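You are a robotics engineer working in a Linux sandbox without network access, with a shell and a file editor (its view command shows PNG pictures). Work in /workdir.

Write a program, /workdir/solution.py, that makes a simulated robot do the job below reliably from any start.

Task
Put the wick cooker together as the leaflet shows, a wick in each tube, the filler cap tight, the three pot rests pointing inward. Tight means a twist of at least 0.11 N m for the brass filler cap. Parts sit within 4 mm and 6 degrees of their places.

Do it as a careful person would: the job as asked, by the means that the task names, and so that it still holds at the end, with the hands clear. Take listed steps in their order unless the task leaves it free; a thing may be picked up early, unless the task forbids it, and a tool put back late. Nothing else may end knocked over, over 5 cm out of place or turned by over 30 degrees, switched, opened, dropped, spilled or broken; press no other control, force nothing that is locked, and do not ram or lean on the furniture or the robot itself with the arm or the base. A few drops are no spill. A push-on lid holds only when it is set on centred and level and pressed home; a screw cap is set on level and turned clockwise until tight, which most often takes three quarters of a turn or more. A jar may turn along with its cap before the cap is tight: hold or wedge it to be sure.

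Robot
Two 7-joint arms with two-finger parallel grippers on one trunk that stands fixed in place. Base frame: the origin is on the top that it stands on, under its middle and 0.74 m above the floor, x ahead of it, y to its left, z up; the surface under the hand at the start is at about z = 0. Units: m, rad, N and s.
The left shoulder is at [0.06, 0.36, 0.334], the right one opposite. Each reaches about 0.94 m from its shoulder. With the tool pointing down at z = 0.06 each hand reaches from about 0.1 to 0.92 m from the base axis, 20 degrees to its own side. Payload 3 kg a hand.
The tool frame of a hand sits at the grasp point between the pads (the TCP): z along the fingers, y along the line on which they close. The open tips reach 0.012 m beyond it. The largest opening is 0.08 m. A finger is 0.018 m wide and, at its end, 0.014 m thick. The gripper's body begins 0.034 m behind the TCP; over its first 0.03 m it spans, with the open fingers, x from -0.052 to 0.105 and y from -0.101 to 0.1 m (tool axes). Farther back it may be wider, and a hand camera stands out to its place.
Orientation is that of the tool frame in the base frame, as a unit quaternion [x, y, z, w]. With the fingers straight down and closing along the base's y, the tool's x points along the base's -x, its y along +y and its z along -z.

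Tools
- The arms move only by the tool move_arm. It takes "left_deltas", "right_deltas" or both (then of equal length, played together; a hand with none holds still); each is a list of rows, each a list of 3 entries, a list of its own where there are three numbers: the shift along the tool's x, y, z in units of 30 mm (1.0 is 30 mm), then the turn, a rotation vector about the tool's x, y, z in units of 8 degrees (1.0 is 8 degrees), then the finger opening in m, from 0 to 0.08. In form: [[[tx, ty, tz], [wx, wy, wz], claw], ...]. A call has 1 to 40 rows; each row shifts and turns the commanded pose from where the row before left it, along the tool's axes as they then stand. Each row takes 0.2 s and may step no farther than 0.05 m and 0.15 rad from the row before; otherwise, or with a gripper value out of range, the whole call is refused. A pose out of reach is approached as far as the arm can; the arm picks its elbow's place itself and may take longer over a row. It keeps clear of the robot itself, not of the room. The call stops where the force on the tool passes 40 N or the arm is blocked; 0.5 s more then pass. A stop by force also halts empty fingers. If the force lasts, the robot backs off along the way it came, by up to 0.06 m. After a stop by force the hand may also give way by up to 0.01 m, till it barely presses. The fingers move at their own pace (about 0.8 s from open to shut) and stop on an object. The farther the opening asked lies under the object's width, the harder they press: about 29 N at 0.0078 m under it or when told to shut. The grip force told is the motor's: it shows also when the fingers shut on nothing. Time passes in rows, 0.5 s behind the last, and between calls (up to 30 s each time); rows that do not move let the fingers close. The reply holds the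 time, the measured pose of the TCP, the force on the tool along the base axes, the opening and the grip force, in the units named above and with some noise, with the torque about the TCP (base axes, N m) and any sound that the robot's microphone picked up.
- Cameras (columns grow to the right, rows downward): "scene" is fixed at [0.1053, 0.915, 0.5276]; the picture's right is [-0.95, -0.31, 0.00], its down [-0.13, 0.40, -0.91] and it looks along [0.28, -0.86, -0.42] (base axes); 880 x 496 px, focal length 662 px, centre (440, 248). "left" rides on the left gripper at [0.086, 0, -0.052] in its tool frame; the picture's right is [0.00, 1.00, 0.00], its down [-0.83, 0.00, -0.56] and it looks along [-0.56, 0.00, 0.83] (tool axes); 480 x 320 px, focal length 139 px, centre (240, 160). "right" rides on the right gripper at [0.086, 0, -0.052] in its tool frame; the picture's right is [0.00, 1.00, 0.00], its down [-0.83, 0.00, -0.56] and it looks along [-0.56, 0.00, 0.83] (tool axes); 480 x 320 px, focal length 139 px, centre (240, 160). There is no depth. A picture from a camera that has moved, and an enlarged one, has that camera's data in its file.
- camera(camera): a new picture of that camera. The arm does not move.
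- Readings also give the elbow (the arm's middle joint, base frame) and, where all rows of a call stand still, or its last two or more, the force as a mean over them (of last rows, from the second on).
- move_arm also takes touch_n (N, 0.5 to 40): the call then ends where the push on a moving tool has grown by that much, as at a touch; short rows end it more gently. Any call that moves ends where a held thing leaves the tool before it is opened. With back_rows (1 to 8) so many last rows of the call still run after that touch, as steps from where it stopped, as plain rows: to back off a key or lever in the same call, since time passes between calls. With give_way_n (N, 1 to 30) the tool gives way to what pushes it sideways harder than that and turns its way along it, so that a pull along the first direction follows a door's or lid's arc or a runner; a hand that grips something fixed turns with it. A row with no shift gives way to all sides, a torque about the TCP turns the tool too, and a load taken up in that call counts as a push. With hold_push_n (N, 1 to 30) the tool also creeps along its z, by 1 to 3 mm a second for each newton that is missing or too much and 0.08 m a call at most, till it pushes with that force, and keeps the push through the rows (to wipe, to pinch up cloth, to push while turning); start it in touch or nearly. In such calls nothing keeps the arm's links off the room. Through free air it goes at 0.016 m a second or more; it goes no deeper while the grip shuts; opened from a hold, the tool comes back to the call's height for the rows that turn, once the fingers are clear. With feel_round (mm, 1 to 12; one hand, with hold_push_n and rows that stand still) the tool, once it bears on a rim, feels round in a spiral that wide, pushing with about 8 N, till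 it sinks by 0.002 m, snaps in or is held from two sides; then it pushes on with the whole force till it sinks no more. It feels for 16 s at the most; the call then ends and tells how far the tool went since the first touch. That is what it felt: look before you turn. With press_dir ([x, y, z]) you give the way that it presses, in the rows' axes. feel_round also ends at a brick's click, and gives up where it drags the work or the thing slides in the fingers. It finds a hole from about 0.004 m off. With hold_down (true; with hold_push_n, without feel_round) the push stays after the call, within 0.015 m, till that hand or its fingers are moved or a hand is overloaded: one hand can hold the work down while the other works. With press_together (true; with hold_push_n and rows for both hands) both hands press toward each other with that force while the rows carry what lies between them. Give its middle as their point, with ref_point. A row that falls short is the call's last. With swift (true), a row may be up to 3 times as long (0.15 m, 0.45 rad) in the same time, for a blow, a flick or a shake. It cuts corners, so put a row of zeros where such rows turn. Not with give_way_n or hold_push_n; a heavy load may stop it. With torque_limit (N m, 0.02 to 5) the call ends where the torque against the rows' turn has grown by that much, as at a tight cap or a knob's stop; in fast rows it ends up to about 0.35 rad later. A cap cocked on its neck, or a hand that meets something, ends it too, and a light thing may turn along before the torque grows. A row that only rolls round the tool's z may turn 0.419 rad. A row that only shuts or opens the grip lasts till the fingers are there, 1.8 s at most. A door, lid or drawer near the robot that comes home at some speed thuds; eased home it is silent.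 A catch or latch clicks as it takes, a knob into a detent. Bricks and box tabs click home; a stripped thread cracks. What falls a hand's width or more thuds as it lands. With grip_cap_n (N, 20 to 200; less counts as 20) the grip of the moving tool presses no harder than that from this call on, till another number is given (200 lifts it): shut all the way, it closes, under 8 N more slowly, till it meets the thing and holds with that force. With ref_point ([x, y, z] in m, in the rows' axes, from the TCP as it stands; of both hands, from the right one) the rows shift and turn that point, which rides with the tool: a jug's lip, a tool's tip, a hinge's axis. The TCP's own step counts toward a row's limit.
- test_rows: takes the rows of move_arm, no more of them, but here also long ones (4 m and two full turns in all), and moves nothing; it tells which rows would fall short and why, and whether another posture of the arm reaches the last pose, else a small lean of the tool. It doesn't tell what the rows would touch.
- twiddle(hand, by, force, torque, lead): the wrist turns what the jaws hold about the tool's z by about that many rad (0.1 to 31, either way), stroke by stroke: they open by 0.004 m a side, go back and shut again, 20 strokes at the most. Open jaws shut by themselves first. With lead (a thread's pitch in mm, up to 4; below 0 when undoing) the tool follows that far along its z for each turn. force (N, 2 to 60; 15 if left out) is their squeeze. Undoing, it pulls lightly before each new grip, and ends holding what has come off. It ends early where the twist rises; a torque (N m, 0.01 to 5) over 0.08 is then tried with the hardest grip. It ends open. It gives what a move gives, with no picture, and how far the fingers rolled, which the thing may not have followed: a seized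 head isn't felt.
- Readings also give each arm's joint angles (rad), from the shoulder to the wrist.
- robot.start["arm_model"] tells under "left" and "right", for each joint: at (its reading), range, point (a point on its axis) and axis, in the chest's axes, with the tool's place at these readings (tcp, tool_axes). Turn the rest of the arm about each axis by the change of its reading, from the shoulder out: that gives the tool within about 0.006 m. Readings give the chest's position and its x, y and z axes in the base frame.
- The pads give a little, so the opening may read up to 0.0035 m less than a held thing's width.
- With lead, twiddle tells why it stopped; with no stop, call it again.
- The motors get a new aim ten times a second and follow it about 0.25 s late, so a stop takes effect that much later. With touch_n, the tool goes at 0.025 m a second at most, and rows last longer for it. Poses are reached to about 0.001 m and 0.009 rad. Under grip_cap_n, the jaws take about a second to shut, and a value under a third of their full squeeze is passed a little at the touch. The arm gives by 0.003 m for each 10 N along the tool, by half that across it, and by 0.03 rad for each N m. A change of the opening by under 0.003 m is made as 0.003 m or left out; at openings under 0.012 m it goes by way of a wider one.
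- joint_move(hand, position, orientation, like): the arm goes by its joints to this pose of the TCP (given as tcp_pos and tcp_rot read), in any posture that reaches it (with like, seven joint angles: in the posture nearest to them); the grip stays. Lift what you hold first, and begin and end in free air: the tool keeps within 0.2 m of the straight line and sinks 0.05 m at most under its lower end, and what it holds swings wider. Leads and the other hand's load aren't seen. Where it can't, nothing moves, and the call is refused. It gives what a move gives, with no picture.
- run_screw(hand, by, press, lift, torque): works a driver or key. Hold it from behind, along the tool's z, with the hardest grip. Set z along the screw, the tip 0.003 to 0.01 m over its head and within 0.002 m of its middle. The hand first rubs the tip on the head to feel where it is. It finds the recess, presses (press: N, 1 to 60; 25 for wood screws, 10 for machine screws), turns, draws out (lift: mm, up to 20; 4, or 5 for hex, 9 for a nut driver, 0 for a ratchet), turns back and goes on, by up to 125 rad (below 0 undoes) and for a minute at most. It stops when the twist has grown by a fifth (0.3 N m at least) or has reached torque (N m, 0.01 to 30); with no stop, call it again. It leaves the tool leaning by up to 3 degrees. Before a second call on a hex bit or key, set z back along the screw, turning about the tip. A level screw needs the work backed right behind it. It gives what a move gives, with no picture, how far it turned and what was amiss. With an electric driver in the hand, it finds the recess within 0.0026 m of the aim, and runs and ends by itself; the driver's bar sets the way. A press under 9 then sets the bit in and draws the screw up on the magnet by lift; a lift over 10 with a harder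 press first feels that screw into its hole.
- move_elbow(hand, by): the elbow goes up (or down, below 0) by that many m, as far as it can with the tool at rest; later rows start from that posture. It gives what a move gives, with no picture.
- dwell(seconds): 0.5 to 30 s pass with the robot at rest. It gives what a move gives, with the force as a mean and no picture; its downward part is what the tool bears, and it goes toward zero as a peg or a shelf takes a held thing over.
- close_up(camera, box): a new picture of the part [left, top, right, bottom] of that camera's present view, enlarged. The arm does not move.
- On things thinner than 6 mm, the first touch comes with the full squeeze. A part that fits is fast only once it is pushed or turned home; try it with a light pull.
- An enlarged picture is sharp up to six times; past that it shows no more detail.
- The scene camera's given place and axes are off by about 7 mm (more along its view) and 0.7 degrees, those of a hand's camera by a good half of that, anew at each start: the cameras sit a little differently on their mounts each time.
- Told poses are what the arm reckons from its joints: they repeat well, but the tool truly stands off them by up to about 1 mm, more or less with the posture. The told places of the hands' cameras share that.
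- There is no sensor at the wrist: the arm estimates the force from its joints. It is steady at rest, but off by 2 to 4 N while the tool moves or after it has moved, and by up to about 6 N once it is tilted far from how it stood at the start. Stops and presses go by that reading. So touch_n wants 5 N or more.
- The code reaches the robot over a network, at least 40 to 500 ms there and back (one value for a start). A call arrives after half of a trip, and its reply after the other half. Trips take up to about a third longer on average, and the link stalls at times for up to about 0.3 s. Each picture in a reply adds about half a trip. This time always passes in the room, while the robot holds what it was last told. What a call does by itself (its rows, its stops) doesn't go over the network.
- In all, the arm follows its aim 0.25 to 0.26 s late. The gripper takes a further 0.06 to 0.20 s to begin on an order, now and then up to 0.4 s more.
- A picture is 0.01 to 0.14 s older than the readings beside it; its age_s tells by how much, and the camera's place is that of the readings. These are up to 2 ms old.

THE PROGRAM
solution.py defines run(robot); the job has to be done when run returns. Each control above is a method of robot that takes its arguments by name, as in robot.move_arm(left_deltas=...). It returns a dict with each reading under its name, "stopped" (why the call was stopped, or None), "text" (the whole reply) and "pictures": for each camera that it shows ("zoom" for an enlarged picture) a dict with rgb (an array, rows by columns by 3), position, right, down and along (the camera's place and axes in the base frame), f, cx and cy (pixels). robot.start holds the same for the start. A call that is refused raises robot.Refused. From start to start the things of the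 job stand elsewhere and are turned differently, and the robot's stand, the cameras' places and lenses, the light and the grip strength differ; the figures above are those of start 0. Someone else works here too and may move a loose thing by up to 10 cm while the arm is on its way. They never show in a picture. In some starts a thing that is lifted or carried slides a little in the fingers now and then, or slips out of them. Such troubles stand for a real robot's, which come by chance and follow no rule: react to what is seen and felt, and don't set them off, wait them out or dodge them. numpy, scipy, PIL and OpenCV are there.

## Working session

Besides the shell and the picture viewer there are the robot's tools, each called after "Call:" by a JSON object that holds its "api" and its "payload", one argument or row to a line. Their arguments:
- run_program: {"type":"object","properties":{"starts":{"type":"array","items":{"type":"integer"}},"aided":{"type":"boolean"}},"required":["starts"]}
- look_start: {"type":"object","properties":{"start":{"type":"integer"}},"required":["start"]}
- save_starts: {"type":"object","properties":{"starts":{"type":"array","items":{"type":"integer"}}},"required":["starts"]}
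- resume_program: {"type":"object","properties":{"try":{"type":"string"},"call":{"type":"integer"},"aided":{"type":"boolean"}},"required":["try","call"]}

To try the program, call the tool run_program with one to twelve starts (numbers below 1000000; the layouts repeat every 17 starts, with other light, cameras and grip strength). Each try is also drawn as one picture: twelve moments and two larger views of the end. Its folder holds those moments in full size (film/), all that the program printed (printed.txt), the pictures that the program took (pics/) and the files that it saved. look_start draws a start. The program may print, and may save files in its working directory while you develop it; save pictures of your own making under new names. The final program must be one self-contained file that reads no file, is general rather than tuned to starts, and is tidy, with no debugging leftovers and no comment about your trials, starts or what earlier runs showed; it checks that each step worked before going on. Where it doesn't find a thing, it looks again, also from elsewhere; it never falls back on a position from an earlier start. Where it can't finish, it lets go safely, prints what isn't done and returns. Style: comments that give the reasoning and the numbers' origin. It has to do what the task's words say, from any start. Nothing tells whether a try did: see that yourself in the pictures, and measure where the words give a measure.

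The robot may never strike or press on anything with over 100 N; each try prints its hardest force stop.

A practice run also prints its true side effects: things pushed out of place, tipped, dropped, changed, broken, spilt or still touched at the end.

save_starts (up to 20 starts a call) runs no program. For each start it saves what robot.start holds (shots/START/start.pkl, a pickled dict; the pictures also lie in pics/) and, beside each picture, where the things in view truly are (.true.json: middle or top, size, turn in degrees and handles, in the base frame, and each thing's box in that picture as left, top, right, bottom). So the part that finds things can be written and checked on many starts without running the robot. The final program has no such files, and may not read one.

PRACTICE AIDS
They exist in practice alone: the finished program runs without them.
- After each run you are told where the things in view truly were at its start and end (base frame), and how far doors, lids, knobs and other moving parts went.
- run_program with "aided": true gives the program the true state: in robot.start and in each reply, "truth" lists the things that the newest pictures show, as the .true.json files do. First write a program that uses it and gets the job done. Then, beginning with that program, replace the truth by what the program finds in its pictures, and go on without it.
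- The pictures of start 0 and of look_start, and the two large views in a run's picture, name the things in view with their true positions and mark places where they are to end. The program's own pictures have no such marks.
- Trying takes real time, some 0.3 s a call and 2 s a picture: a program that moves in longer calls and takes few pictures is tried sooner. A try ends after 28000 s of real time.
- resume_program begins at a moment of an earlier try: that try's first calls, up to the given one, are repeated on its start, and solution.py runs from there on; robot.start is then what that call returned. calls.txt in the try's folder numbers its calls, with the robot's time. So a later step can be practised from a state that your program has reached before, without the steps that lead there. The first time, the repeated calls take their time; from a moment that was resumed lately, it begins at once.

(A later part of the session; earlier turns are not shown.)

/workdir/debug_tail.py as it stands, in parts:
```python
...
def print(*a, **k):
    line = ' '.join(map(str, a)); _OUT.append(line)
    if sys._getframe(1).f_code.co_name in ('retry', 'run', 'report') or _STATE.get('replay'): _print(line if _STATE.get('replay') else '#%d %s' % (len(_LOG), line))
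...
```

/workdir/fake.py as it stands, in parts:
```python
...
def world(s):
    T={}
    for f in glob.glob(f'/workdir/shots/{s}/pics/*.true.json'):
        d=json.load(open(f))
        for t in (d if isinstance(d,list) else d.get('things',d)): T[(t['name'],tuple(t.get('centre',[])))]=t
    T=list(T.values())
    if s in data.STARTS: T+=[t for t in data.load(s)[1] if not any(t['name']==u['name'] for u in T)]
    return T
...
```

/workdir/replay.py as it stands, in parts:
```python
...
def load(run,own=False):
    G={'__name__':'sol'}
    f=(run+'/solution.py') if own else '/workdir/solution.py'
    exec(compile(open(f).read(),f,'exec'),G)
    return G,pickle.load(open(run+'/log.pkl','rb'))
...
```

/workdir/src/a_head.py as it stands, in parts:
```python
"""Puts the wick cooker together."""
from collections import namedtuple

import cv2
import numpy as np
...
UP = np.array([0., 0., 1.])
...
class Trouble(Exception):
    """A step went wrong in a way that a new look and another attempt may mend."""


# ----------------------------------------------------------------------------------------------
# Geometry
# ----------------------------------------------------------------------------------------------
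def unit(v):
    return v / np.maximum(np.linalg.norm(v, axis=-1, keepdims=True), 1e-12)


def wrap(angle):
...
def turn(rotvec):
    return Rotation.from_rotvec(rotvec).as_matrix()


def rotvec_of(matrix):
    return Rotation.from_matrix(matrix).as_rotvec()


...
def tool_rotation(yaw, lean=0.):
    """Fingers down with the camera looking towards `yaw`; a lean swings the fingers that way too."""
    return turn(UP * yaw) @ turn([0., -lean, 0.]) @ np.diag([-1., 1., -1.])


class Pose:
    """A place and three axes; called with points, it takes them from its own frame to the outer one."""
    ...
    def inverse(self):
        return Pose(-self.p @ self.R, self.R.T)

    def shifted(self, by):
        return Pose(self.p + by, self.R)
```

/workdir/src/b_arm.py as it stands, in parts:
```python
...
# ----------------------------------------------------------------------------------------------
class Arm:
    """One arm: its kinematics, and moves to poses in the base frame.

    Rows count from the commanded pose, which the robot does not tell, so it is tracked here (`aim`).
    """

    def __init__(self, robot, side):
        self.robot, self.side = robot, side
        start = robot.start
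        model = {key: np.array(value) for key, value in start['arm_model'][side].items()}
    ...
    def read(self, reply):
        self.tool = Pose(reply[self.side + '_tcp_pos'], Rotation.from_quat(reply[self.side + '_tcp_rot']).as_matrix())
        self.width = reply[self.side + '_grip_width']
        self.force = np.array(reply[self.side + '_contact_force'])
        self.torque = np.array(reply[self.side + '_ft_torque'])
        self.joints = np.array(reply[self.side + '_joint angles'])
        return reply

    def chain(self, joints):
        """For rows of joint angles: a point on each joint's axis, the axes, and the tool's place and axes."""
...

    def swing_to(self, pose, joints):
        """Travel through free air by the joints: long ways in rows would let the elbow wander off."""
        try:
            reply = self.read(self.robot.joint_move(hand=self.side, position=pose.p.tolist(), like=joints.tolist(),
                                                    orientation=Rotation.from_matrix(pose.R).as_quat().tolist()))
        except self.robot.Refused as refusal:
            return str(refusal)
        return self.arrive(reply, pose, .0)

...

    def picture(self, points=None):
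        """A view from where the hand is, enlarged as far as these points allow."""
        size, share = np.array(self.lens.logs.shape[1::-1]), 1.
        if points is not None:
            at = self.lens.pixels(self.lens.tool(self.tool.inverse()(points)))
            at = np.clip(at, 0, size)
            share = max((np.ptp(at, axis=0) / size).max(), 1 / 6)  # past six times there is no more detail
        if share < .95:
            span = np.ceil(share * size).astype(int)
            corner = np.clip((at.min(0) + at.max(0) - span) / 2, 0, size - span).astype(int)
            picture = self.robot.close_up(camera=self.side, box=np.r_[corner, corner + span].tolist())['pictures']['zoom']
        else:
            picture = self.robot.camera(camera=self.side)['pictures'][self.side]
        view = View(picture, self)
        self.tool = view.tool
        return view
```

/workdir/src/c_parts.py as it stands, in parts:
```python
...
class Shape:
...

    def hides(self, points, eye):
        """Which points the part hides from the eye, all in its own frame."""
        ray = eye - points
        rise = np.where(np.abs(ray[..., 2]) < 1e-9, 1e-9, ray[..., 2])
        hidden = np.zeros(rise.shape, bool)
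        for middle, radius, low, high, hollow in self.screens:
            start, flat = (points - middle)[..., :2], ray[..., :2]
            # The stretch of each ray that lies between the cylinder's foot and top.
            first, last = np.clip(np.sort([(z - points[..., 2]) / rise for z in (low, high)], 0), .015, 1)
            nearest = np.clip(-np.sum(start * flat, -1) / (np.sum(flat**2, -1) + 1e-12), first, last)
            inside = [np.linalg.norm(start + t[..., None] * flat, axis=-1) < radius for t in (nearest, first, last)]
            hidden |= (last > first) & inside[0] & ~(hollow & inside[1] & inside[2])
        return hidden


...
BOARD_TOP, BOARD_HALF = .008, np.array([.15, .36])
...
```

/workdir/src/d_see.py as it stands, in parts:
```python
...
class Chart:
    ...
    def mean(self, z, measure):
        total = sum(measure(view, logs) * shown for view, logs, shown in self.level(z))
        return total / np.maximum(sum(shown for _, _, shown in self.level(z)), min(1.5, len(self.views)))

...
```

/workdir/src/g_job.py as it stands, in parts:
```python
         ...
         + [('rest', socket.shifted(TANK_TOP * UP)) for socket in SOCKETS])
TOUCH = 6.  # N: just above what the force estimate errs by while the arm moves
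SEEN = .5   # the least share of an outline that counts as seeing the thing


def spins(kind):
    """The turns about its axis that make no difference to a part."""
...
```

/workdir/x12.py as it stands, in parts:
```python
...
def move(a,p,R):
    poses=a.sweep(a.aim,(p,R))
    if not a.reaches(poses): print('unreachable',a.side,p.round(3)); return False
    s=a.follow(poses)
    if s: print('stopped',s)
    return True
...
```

```bash
cd /workdir && cp -r src src_bak1 && cat > src/f_room.py <<'E'
# ----------------------------------------------------------------------------------------------
# Keeping clear
# ----------------------------------------------------------------------------------------------
# The hand as boxes in the tool frame: from (x, |y|, z) to (x, |y|, z). A finger's y counts from its pad.
FINGER = np.array([[-.009, 0, -.007, .009, .014, .012],
                   [-.011, .001, -.02, .011, .021, -.007],
                   [-.011, .003, -.035, .011, .029, -.02]])
BODY = np.array([[-.023, -.102, -.06, .023, .102, -.034],
                 [-.031, -.102, -.11, .031, .102, -.06],
                 [-.055, -.018, -.09, .11, .018, -.045],
                 [-.046, -.046, -.2, .046, .046, -.11]])
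ARM_RADII = np.array([.09, .08, .08, .08, .085, .07])  # from the elbow down the forearm to the last joint
TALLEST = .14  # a pot rest in its holder
TALLEST_LOOSE = .1  # the wind shield, as the tallest thing that someone may set down elsewhere


def corners(boxes):
    points = np.array([box[[x, y, z]] for box in boxes for x in (0, 3) for y in (1, 4) for z in (2, 5)])
    return np.r_[points, points * [1, -1, 1]]


def box_gap(boxes, points):
    """How far the nearest of these points is from the boxes; below 0 if one is inside."""
    folded = np.c_[points[:, 0], np.abs(points[:, 1]), points[:, 2]][:, None]
    out = np.maximum(boxes[:, :3] - folded, folded - boxes[:, 3:])
    return np.min(np.linalg.norm(np.maximum(out, 0), axis=2) + np.minimum(out.max(2), 0), initial=1.)


def ball_gap(middles, radii, points):
    return np.min(np.linalg.norm(points[:, None] - middles, axis=2) - radii, initial=1.)


class Clearance:
    """How far an arm stays from all else, with the other arm parked.

    The fingers may touch `target`; nothing may go below `floor`.
    """

    def __init__(self, bench, arm, opening, target=None, floor=0.):
        self.bench, self.arm, self.floor = bench, arm, floor
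        self.fingers, self.body = FINGER + [0, opening / 2, 0] * 2, BODY
        if arm.load and not target:
            skin = arm.hold(arm.load.shape.skin)
            low, high, wide = skin.min(0), skin.max(0), np.abs(skin[:, 1]).max()
            self.body = np.r_[BODY, [[low[0], -wide, low[2], high[0], wide, high[2]]]]
        other = bench.other(arm)
        skins = [thing.skin() for thing in bench.things() if thing not in (target, arm.load)]
        self.points = np.vstack(skins + [bench.holders, bench.parking(other)(corners(BODY))])
        self.target = target.skin() if target else np.zeros((0, 3))
        self.idle = other.links(other.postures([bench.parking(other)])[0])[0]
        # Upright cylinders (middle, radius, top): the arms' feet and the trunk's mast.
        self.posts = [(each.pivots[0][:2], .1, .42) for each in bench.arms] + [(np.zeros(2), .055, 2.)]

    def room(self, points):
        """The distance of points from the floor, the board, the walls and the leaflet, all placed from the board."""
        x, y, z = np.moveaxis(self.bench.board.inverse()(points), -1, 0)
        board = np.maximum.reduce([np.abs(x) - BOARD_HALF[0], np.abs(y) - BOARD_HALF[1], z - BOARD_TOP])
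        leaflet = np.maximum.reduce([(z - 1.4 * (x - .163)) / 1.72, z - .27, np.abs(y) - .3])
        return np.minimum.reduce([z - self.floor, board, leaflet, .38 - x, y + .6])

    def gaps(self, joints):
        """For each posture, the gap of the fingers and that of the rest of the arm with what it carries."""
        tips, hull = corners(self.fingers), corners(self.body)
        radii = np.r_[np.zeros(len(hull)), ARM_RADII]
        gaps = []
        for p, R, links in zip(*self.arm.chain(joints)[2:], self.arm.links(joints)):
            outer = np.r_[hull @ R.T + p, links]
            near = self.points[self.points[:, 2] > min((outer[:, 2] - radii).min(), p[2] - .02) - .04]
            local = (near - p) @ R
            posts = [np.maximum(np.linalg.norm(outer[:, :2] - middle, axis=1) - radius, outer[:, 2] - top)
                     for middle, radius, top in self.posts]
            apart = np.min(np.linalg.norm(outer[:, None] - self.idle, axis=2) - ARM_RADII, 1)
            gaps.append((min(box_gap(self.fingers, local[np.abs(local).max(1) < .11]), self.room(tips @ R.T + p).min()),
                         min(box_gap(self.body, np.r_[local, (self.target - p) @ R]),
                             ball_gap(links[-2:], ARM_RADII[-2:], near),
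                             np.min(np.minimum.reduce(posts + [apart, self.room(outer)]) - radii))))
        return np.array(gaps)


class Bench:
    """What is known of the work place, and moves that keep clear of it."""

    def __init__(self, arms):
        self.arms = arms
        self.board = Pose([.36, 0, 0])  # a cautious stand-in until the board has been seen
        self.tank, self.parts = None, []
        self.holders = np.zeros((0, 3))
        self.floor = TALLEST  # ways across stay above this, since not all below is known

    def other(self, arm):
        return self.arms[arm is self.arms[0]]

    def things(self):
        for arm in self.arms:
            if arm.load:
                arm.load.pose = arm.tool @ arm.hold
        return self.parts + [self.tank] * bool(self.tank)

    def mounted(self):
        return [part for part in self.parts if part.seat]

    def move_tank(self, pose):
        self.tank.pose = pose
        for part in self.mounted():
            part.pose = pose @ part.seat

    def route(self, arm, goal, detours):
        """The lowest way to the goal: straight up, across by the joints, straight down."""
        clearance, ways = Clearance(self, arm, arm.jaw, floor=self.floor), []
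        for detour in detours:
            for height in np.arange(.13, .47, .03):
                stops = [pose.shifted(max(height - pose.p[2], 0) * UP) for pose in [arm.aim] + detour + [goal]]
                joints, room = arm.postures(stops)
                if arm.aim.p[2] >= height:
                    joints[0], room[0] = arm.joints, 1.
                if room.min() > 0 and clearance.gaps(joints[[0, -1]]).min() > -.01:
                    path = np.vstack([np.linspace(first, last, 14) for first, last in zip(joints, joints[1:])])
                    gaps = clearance.gaps(path).min(1)
                    if gaps.min() > .015:
                        return stops, joints
                    if gaps.min() > min(0, gaps[0] - .001):
                        ways.append((gaps[1:].min() - .01 * height, stops, joints))
        if not ways:
            raise Trouble('there is no clear way for the %s arm' % arm.side)
        return max(ways, key=lambda way: way[0])[1:]  # near a wall or an arm's foot, no way is wide

    def follow(self, arm, stops, joints):
        if stops[0].p[2] > arm.aim.p[2] + .001:
            arm.go(stops[0])
        for pose, first, last in zip(stops[1:], joints, joints[1:]):
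            # Short swings keep the robot to the path that was checked.
            postures = np.linspace(first, last, int(np.abs(last - first)[:6].max()) + 2)[1:]
            poses = [Pose(p, R) for p, R in zip(*arm.chain(postures)[2:])]
            for waypoint, posture in zip(poses[:-1] + [pose], postures):
                arm.swing_to(waypoint, posture)

    def travel(self, arm, goal):
        """Go to a pose anywhere. The robot may refuse a swing that it finds too tight; then go by a wider way."""
        open_air = [Pose([.42, .8 * arm.pivots[0][1], .42], tool_rotation(0))]
        try:
            self.follow(arm, *self.route(arm, goal, [[], open_air]))
        except Refusal:
            self.follow(arm, *self.route(arm, goal, [open_air]))
        if arm.aim.p[2] > goal.p[2] + .001:
            arm.go(goal, .005, touch_n=10.)

    def parking(self, arm):
        """Where an arm waits for the other: the left one out to its side, the right one high up by the wall."""
        return Pose([.4, .7, .42] if arm.side == 'left' else [.45, self.board.p[1] - .43, .6], tool_rotation(0))

    def park(self, arm):
        if np.linalg.norm(arm.aim.p - self.parking(arm).p) > .02:
            self.travel(arm, self.parking(arm))

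    def take_turn(self, arm):
        self.park(self.other(arm))

    def hidden(self, points, eyes, subject=None):
        """For each eye, the share of these points that things other than the subject hide."""
        hidden = np.zeros((len(eyes), len(points)), bool)
        for thing in self.things():
            if thing is not subject and not any(thing is arm.load for arm in self.arms):
                hidden |= thing.hides(points[None], np.array(eyes)[:, None])
        return hidden.mean(1)

    def viewpoints(self, arm, middle, distance):
        """Tool poses in reach from which the camera has `middle` in sight, clear of the fingertips."""
        poses = []
        # The tool leans back by the first angle; the second is that from the fingers' axis to the line of sight.
        for lean, off_axis in np.radians([(0, 28), (-45, 17)]):
            for yaw in np.radians(np.arange(0, 360, 15)):
                R = tool_rotation(yaw, lean)
                sight = R @ [-np.sin(off_axis), 0, np.cos(off_axis)]
                poses += [Pose(middle - scale * distance * sight - R @ arm.eye.p, R) for scale in (1, 1.25, 1.6)]
        poses = [pose for pose in poses if pose.p[2] > self.floor + .028]
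        joints, room = arm.postures(poses)
        return [pose for pose, spare in zip(poses, room) if spare > .1], joints[room > .1]

    def look(self, arm, points, distance, count=1, subject=None, unlike=()):
        """Pictures of these points from `count` sides, which also differ from the eyes in `unlike`."""
        self.take_turn(arm)
        middle = (points.min(0) + points.max(0)) / 2
        poses, joints = self.viewpoints(arm, middle, distance)
        views, unlike = [], [unit(eye - middle) for eye in unlike]
        if not poses:
            return views
        eyes = np.array([pose(arm.eye.p) for pose in poses])
        steepness = np.array([pose.R[2, 2] for pose in poses])
        cost = 8 * np.linalg.norm(eyes - middle, axis=1) / distance
        if subject:
            cost += 10 * self.hidden(subject.sketch(), eyes, subject)
        clearance, failures = Clearance(self, arm, arm.jaw, floor=self.floor), 0
        while len(views) < count and np.isfinite(cost).any() and failures < 4:
            apart = [np.linalg.norm(unit(eyes - middle) - way, axis=1) for way in unlike]
            apart = np.min(apart + [np.full(len(eyes), .7)], 0)
            # The same wrist angle in every view would leave a camera's mount poorly known.
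            alike = sum(.5 * (np.abs(steepness - view.tool.R[2, 2]) < .05) for view in views)
            best = np.argmin(cost + .5 * np.linalg.norm(joints - arm.joints, axis=1) - 8 * apart + alike)
            cost[best] = np.inf
            if clearance.gaps(joints[best, None]).min() > .016:
                try:
                    self.travel(arm, poses[best])
                except Trouble:
                    failures += 1
                    continue
                views.append(arm.picture(points))
                unlike.append(unit(eyes[best] - middle))
        return views
E
python - <<'E'
import re
p='/workdir/src/a_head.py'; s=open(p).read()
s=s.replace('''    """A step went wrong in a way that a new look and another attempt may mend."""
''','''    """A step went wrong in a way that a new look and another attempt may mend."""


class Stop(Trouble):
    """The robot ended a move early."""


class Refusal(Trouble):
    """The robot would not begin a move."""
''')
open(p,'w').write(s)
p='/workdir/src/c_parts.py'; s=open(p).read()
s=s.replace('''    def hides(self, points, eye):
        own = self.pose.inverse()''','''    def sketch(self):
        return self.skin()[::len(self.shape.skin) // 20 + 1]

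    def hides(self, points, eye):
        own = self.pose.inverse()''')
open(p,'w').write(s)
p='/workdir/src/b_arm.py'; s=open(p).read()
a=s.index('    def swing_to'); b=s.index('    def picture')
s=s[:a]+'''    def links(self, joints):
        """For rows of joint angles: points along the forearm from the elbow on, and one at the last joint."""
        pivots = self.chain(joints)[0]
        return np.concatenate([np.linspace(pivots[:, 3], pivots[:, 5], 5, axis=1), pivots[:, 6:]], 1)

    def call(self, control, **arguments):
        try:
            return self.read(getattr(self.robot, control)(**arguments))
        except self.robot.Refused as refusal:
            raise Refusal('the %s arm refused a move (%s)' % (self.side, refusal)) from None

    def arrive(self, reply, pose, gain):
        miss, twist = self.tool.p - pose.p, rotvec_of(pose.R.T @ self.tool.R)
        if reply['stopped'] or np.linalg.norm(miss) > .005 or np.linalg.norm(twist) > .04:
            self.aim = self.tool
            raise Stop('the %s arm stopped (%s)' % (self.side, reply['stopped'] or 'it fell short'))
        self.aim = Pose(pose.p + gain * miss, pose.R @ turn(gain * twist))

    def swing_to(self, pose, joints):
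        """Travel through free air by the joints: long ways in rows would let the elbow wander off."""
        reply = self.call('joint_move', hand=self.side, position=pose.p.tolist(), like=joints.tolist(),
                          orientation=Rotation.from_matrix(pose.R).as_quat().tolist())
        self.arrive(reply, pose, 0.)

    def play(self, poses, **options):
        steps = [before.inverse() @ after for before, after in zip([self.aim] + poses, poses)]
        rows = [[(step.p / .03).tolist(), (rotvec_of(step.R) / np.radians(8)).tolist(), float(self.jaw)] for step in steps]
        return self.call('move_arm', **{self.side + '_deltas': rows}, **options)

    def go(self, pose, step=.02, **options):
        """Move in a straight line, `step` metres a row."""
        first, spin = self.aim, rotvec_of(self.aim.R.T @ pose.R)
        length = np.linalg.norm(pose.p - first.p)

        def on_the_way(share):
            return Pose(first.p + share * (pose.p - first.p), first.R @ turn(share * spin))

        steps = np.ones(int(np.ceil(max(length / step, np.linalg.norm(spin) / .1, 1))))
        if len(steps) > 1:
            steps = np.r_[.4, steps, .4]  # a gentle start and end
        poses = [on_the_way(share) for share in np.cumsum(steps) / steps.sum()]
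        try:
            for part in (poses[index:index + 40] for index in range(0, len(poses), 40)):
                # Joint friction leaves a random miss of up to 1 mm; only a lasting one is a drift of the aim.
                self.arrive(self.play(part, **options), part[-1], .3 if length > .02 else 0.)
        except Stop:
            if 'touch_n' in options and length > 0:  # a touch leaves the aim on the line, level with the tool
                self.aim = on_the_way(np.dot(self.tool.p - first.p, pose.p - first.p) / length**2)
            raise

    def probe(self, pose):
        """Go slowly until something is touched; returns how much of the way was left."""
        with suppress(Stop):
            self.go(pose, .005, touch_n=TOUCH)
        return np.linalg.norm(self.tool.p - pose.p)

    def feel_round(self):
        """Let the robot feel in a small spiral for the hole whose rim the load bears on."""
        self.play([self.aim] * 2, hold_push_n=TOUCH, feel_round=3, press_dir=(-UP @ self.aim.R).tolist())
        self.aim = self.tool

    def set_jaw(self, opening):
        self.jaw = opening
        self.go(self.aim)
        return self.width

'''+s[b:]
s=s.replace('''class Arm:
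''','''TOUCH = 6.  # N: just above what the force estimate errs by while the arm moves


class Arm:
''')
open(p,'w').write(s)
p='/workdir/src/a_head.py'; s=open(p).read()
s=s.replace('from collections import namedtuple\n','from collections import namedtuple\nfrom contextlib import suppress\n')
open(p,'w').write(s)
E
cat runs/020_start0/calls.txt | sed -n 1,5p; grep -n "stopped" runs/020_start*/debug.txt | head; grep -h STOP runs/020_start*/debug.txt | cut -c1-250 | sort | uniq -c | sort -rn | head -20
```

```text
1 0.9 s move_arm
2 2.0 s move_arm
3 3.5 s joint_move
4 4.0 s camera
5 6.1 s joint_move
runs/020_start0/debug.txt:3:Trying again: the right arm stopped on its way: it found no way there; nothing moved.
runs/020_start0/debug.txt:63:   STOP 91 move_arm stopped in row 6 (right hand): the force on the tool changed by as much as was asked; the commanded pose now lies on the row's line, as far along as the tool got
runs/020_start0/debug.txt:64:Trying again: the filler cap stopped 9 mm short of its seat.
runs/020_start0/debug.txt:70:   STOP 102 move_arm stopped in row 6 (right hand): the force on the tool changed by as much as was asked; the commanded pose now lies on the row's line, as far along as the tool got
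runs/020_start0/debug.txt:71:Trying again: the filler cap stopped 9 mm short of its seat.
runs/020_start0/debug.txt:75:   STOP 110 move_arm stopped in row 6 (right hand): the force on the tool changed by as much as was asked; the commanded pose now lies on the row's line, as far along as the tool got
runs/020_start0/debug.txt:76:Trying again: the filler cap stopped 9 mm short of its seat.
runs/020_start0/debug.txt:82:   STOP 121 move_arm stopped in row 6 (right hand): the force on the tool changed by as much as was asked; the commanded pose now lies on the row's line, as far along as the tool got
runs/020_start0/debug.txt:83:Not done: the filler cap stopped 9 mm short of its seat.
runs/020_start1/debug.txt:3:Trying again: the right arm stopped on its way: it found no way there; nothing moved.
      1    STOP 91 move_arm stopped in row 6 (right hand): the force on the tool changed by as much as was asked; the commanded pose now lies on the row's line, as far along as the tool got
      1    STOP 88 move_arm stopped in row 7 (left hand): the force on the tool changed by as much as was asked; the commanded pose now lies on the row's line, as far along as the tool got
      1    STOP 73 move_arm stopped in row 4 (right hand): the force on the tool changed by as much as was asked; the commanded pose now lies on the row's line, as far along as the tool got
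      1    STOP 199 joint_move stopped (left hand): the held thing left the tool; the commanded pose is now the measured one
      1    STOP 124 twiddle the force on the tool changed by as much as was asked; the commanded pose is now the measured one
      1    STOP 121 move_arm stopped in row 6 (right hand): the force on the tool changed by as much as was asked; the commanded pose now lies on the row's line, as far along as the tool got
      1    STOP 118 twiddle the twist at the wrist rose to the torque asked for
      1    STOP 113 move_arm stopped in row 7 (right hand): the force on the tool changed by as much as was asked; the commanded pose now lies on the row's line, as far along as the tool got
      1    STOP 110 move_arm stopped in row 6 (right hand): the force on the tool changed by as much as was asked; the commanded pose now lies on the row's line, as far along as the tool got
      1    STOP 105 move_arm stopped in row 7 (right hand): the force on the tool changed by as much as was asked; the commanded pose now lies on the row's line, as far along as the tool got
      1    STOP 105 move_arm stopped in row 2 (right hand): the arm was blocked; the commanded pose is now the measured one
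      1    STOP 104 move_arm stopped in row 7 (right hand): the arm was blocked; the commanded pose is now the measured one
      1    STOP 102 move_arm stopped in row 6 (right hand): the force on the tool changed by as much as was asked; the commanded pose now lies on the row's line, as far along as the tool got
      1    STOP 101 twiddle the twist at the wrist rose to the torque asked for
```

```bash
cd /workdir && python - <<'E'
import pickle,glob,numpy as np
for d in sorted(glob.glob('runs/0*')):
    try: L=pickle.load(open(d+'/log.pkl','rb'))
    except Exception: continue
    for i,x in enumerate(L):
        if isinstance(x,tuple) and len(x)==3 and x[0]=='twiddle' and isinstance(x[2],dict):
            s=x[1]['hand']; p=[y[2] for y in L[:i] if isinstance(y[2],dict) and s+'_joint angles' in y[2]][-1]
            print(d,i,x[1],p['time_s'],x[2]['time_s'],p[s+'_joint angles'],x[2][s+'_joint angles'],x[2].get('fingers rolled'),x[2].get('strokes'),x[2]['stopped'])
E
python - <<'E'
import sys; sys.path.insert(0,'/workdir')
import fake,numpy as np
for s in range(17):
    T=fake.world(s)
    t=[t for t in T if 'tank' in t['name']][0]; a=np.radians(t['yaw']-90); neck=np.array(t['centre'][:2])+.087*np.array([np.cos(a),np.sin(a)])
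    ds=[]
    for r in [r for r in T if 'pot rest' in r['name']]:
        b=np.radians(r['yaw']+180); u=np.array([np.cos(b),np.sin(b)])
        ds.append(min(np.linalg.norm(np.array(r['centre'][:2])+k*u-neck) for k in np.linspace(-.023,.023,9)))
    print(s,t['centre'],t['yaw'],neck.round(3),'%.3f'%min(ds))
E
```

```text
runs/020_start1 124 {'hand': 'left', 'by': 14, 'force': 15, 'torque': 0.2, 'lead': 2} 216.7 285.6 [0.824, 0.349, -0.016, 2.332, 0.01, 0.461, -2.742] [0.476, 0.271, 0.316, 2.328, -0.141, 0.571, -0.724] 10.647 4 the force on the tool changed by as much as was asked; the commanded pose is now the measured one
runs/020_start2 118 {'hand': 'left', 'by': 14, 'force': 15, 'torque': 0.2, 'lead': 2} 181.6 231.3 [1.066, 0.211, 0.002, 2.571, -0.01, 0.361, 0.81] [0.445, 0.258, 0.564, 2.559, -0.354, 0.393, -1.089] 12.444 6 the twist at the wrist rose to the torque asked for
runs/020_start4 101 {'hand': 'right', 'by': 14, 'force': 15, 'torque': 0.2, 'lead': 2} 172.2 231.5 [1.012, 0.185, 0.037, 2.611, -0.019, 0.344, 1.325] [0.733, 0.208, 0.286, 2.611, -0.176, 0.325, 0.641] 12.252 6 the twist at the wrist rose to the torque asked for
0 [0.362, 0.068, 0.062] -90.0 [0.275 0.068] 0.216
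1 [0.333, -0.002, 0.062] 83.0 [ 0.419 -0.013] 0.134
2 [0.362, -0.032, 0.062] -90.0 [ 0.275 -0.032] 0.216
3 [0.362, 0.018, 0.062] -90.0 [0.275 0.018] 0.216
4 [0.362, 0.018, 0.062] -90.0 [0.275 0.018] 0.216
5 [0.353, 0.009, 0.062] -22.0 [ 0.32  -0.072] 0.121
6 [0.362, 0.018, 0.062] -90.0 [0.275 0.018] 0.216
7 [0.372, 0.008, 0.062] 102.0 [0.457 0.026] 0.169
8 [0.362, 0.018, 0.062] -90.0 [0.275 0.018] 0.216
9 [0.359, 0.0, 0.062] 8.0 [ 0.371 -0.086] 0.076
10 [0.362, 0.018, 0.062] -90.0 [0.275 0.018] 0.216
11 [0.368, -0.002, 0.062] 8.0 [ 0.38  -0.088] 0.068
12 [0.285, 0.003, 0.062] -3.0 [ 0.28  -0.084] 0.097
13 [0.362, 0.018, 0.062] -90.0 [0.275 0.018] 0.216
14 [0.341, -0.006, 0.062] 177.0 [0.346 0.081] 0.238
15 [0.362, -0.182, 0.062] -90.0 [ 0.275 -0.182] 0.217
16 [0.359, 0.002, 0.062] -75.0 [ 0.275 -0.021] 0.189
```

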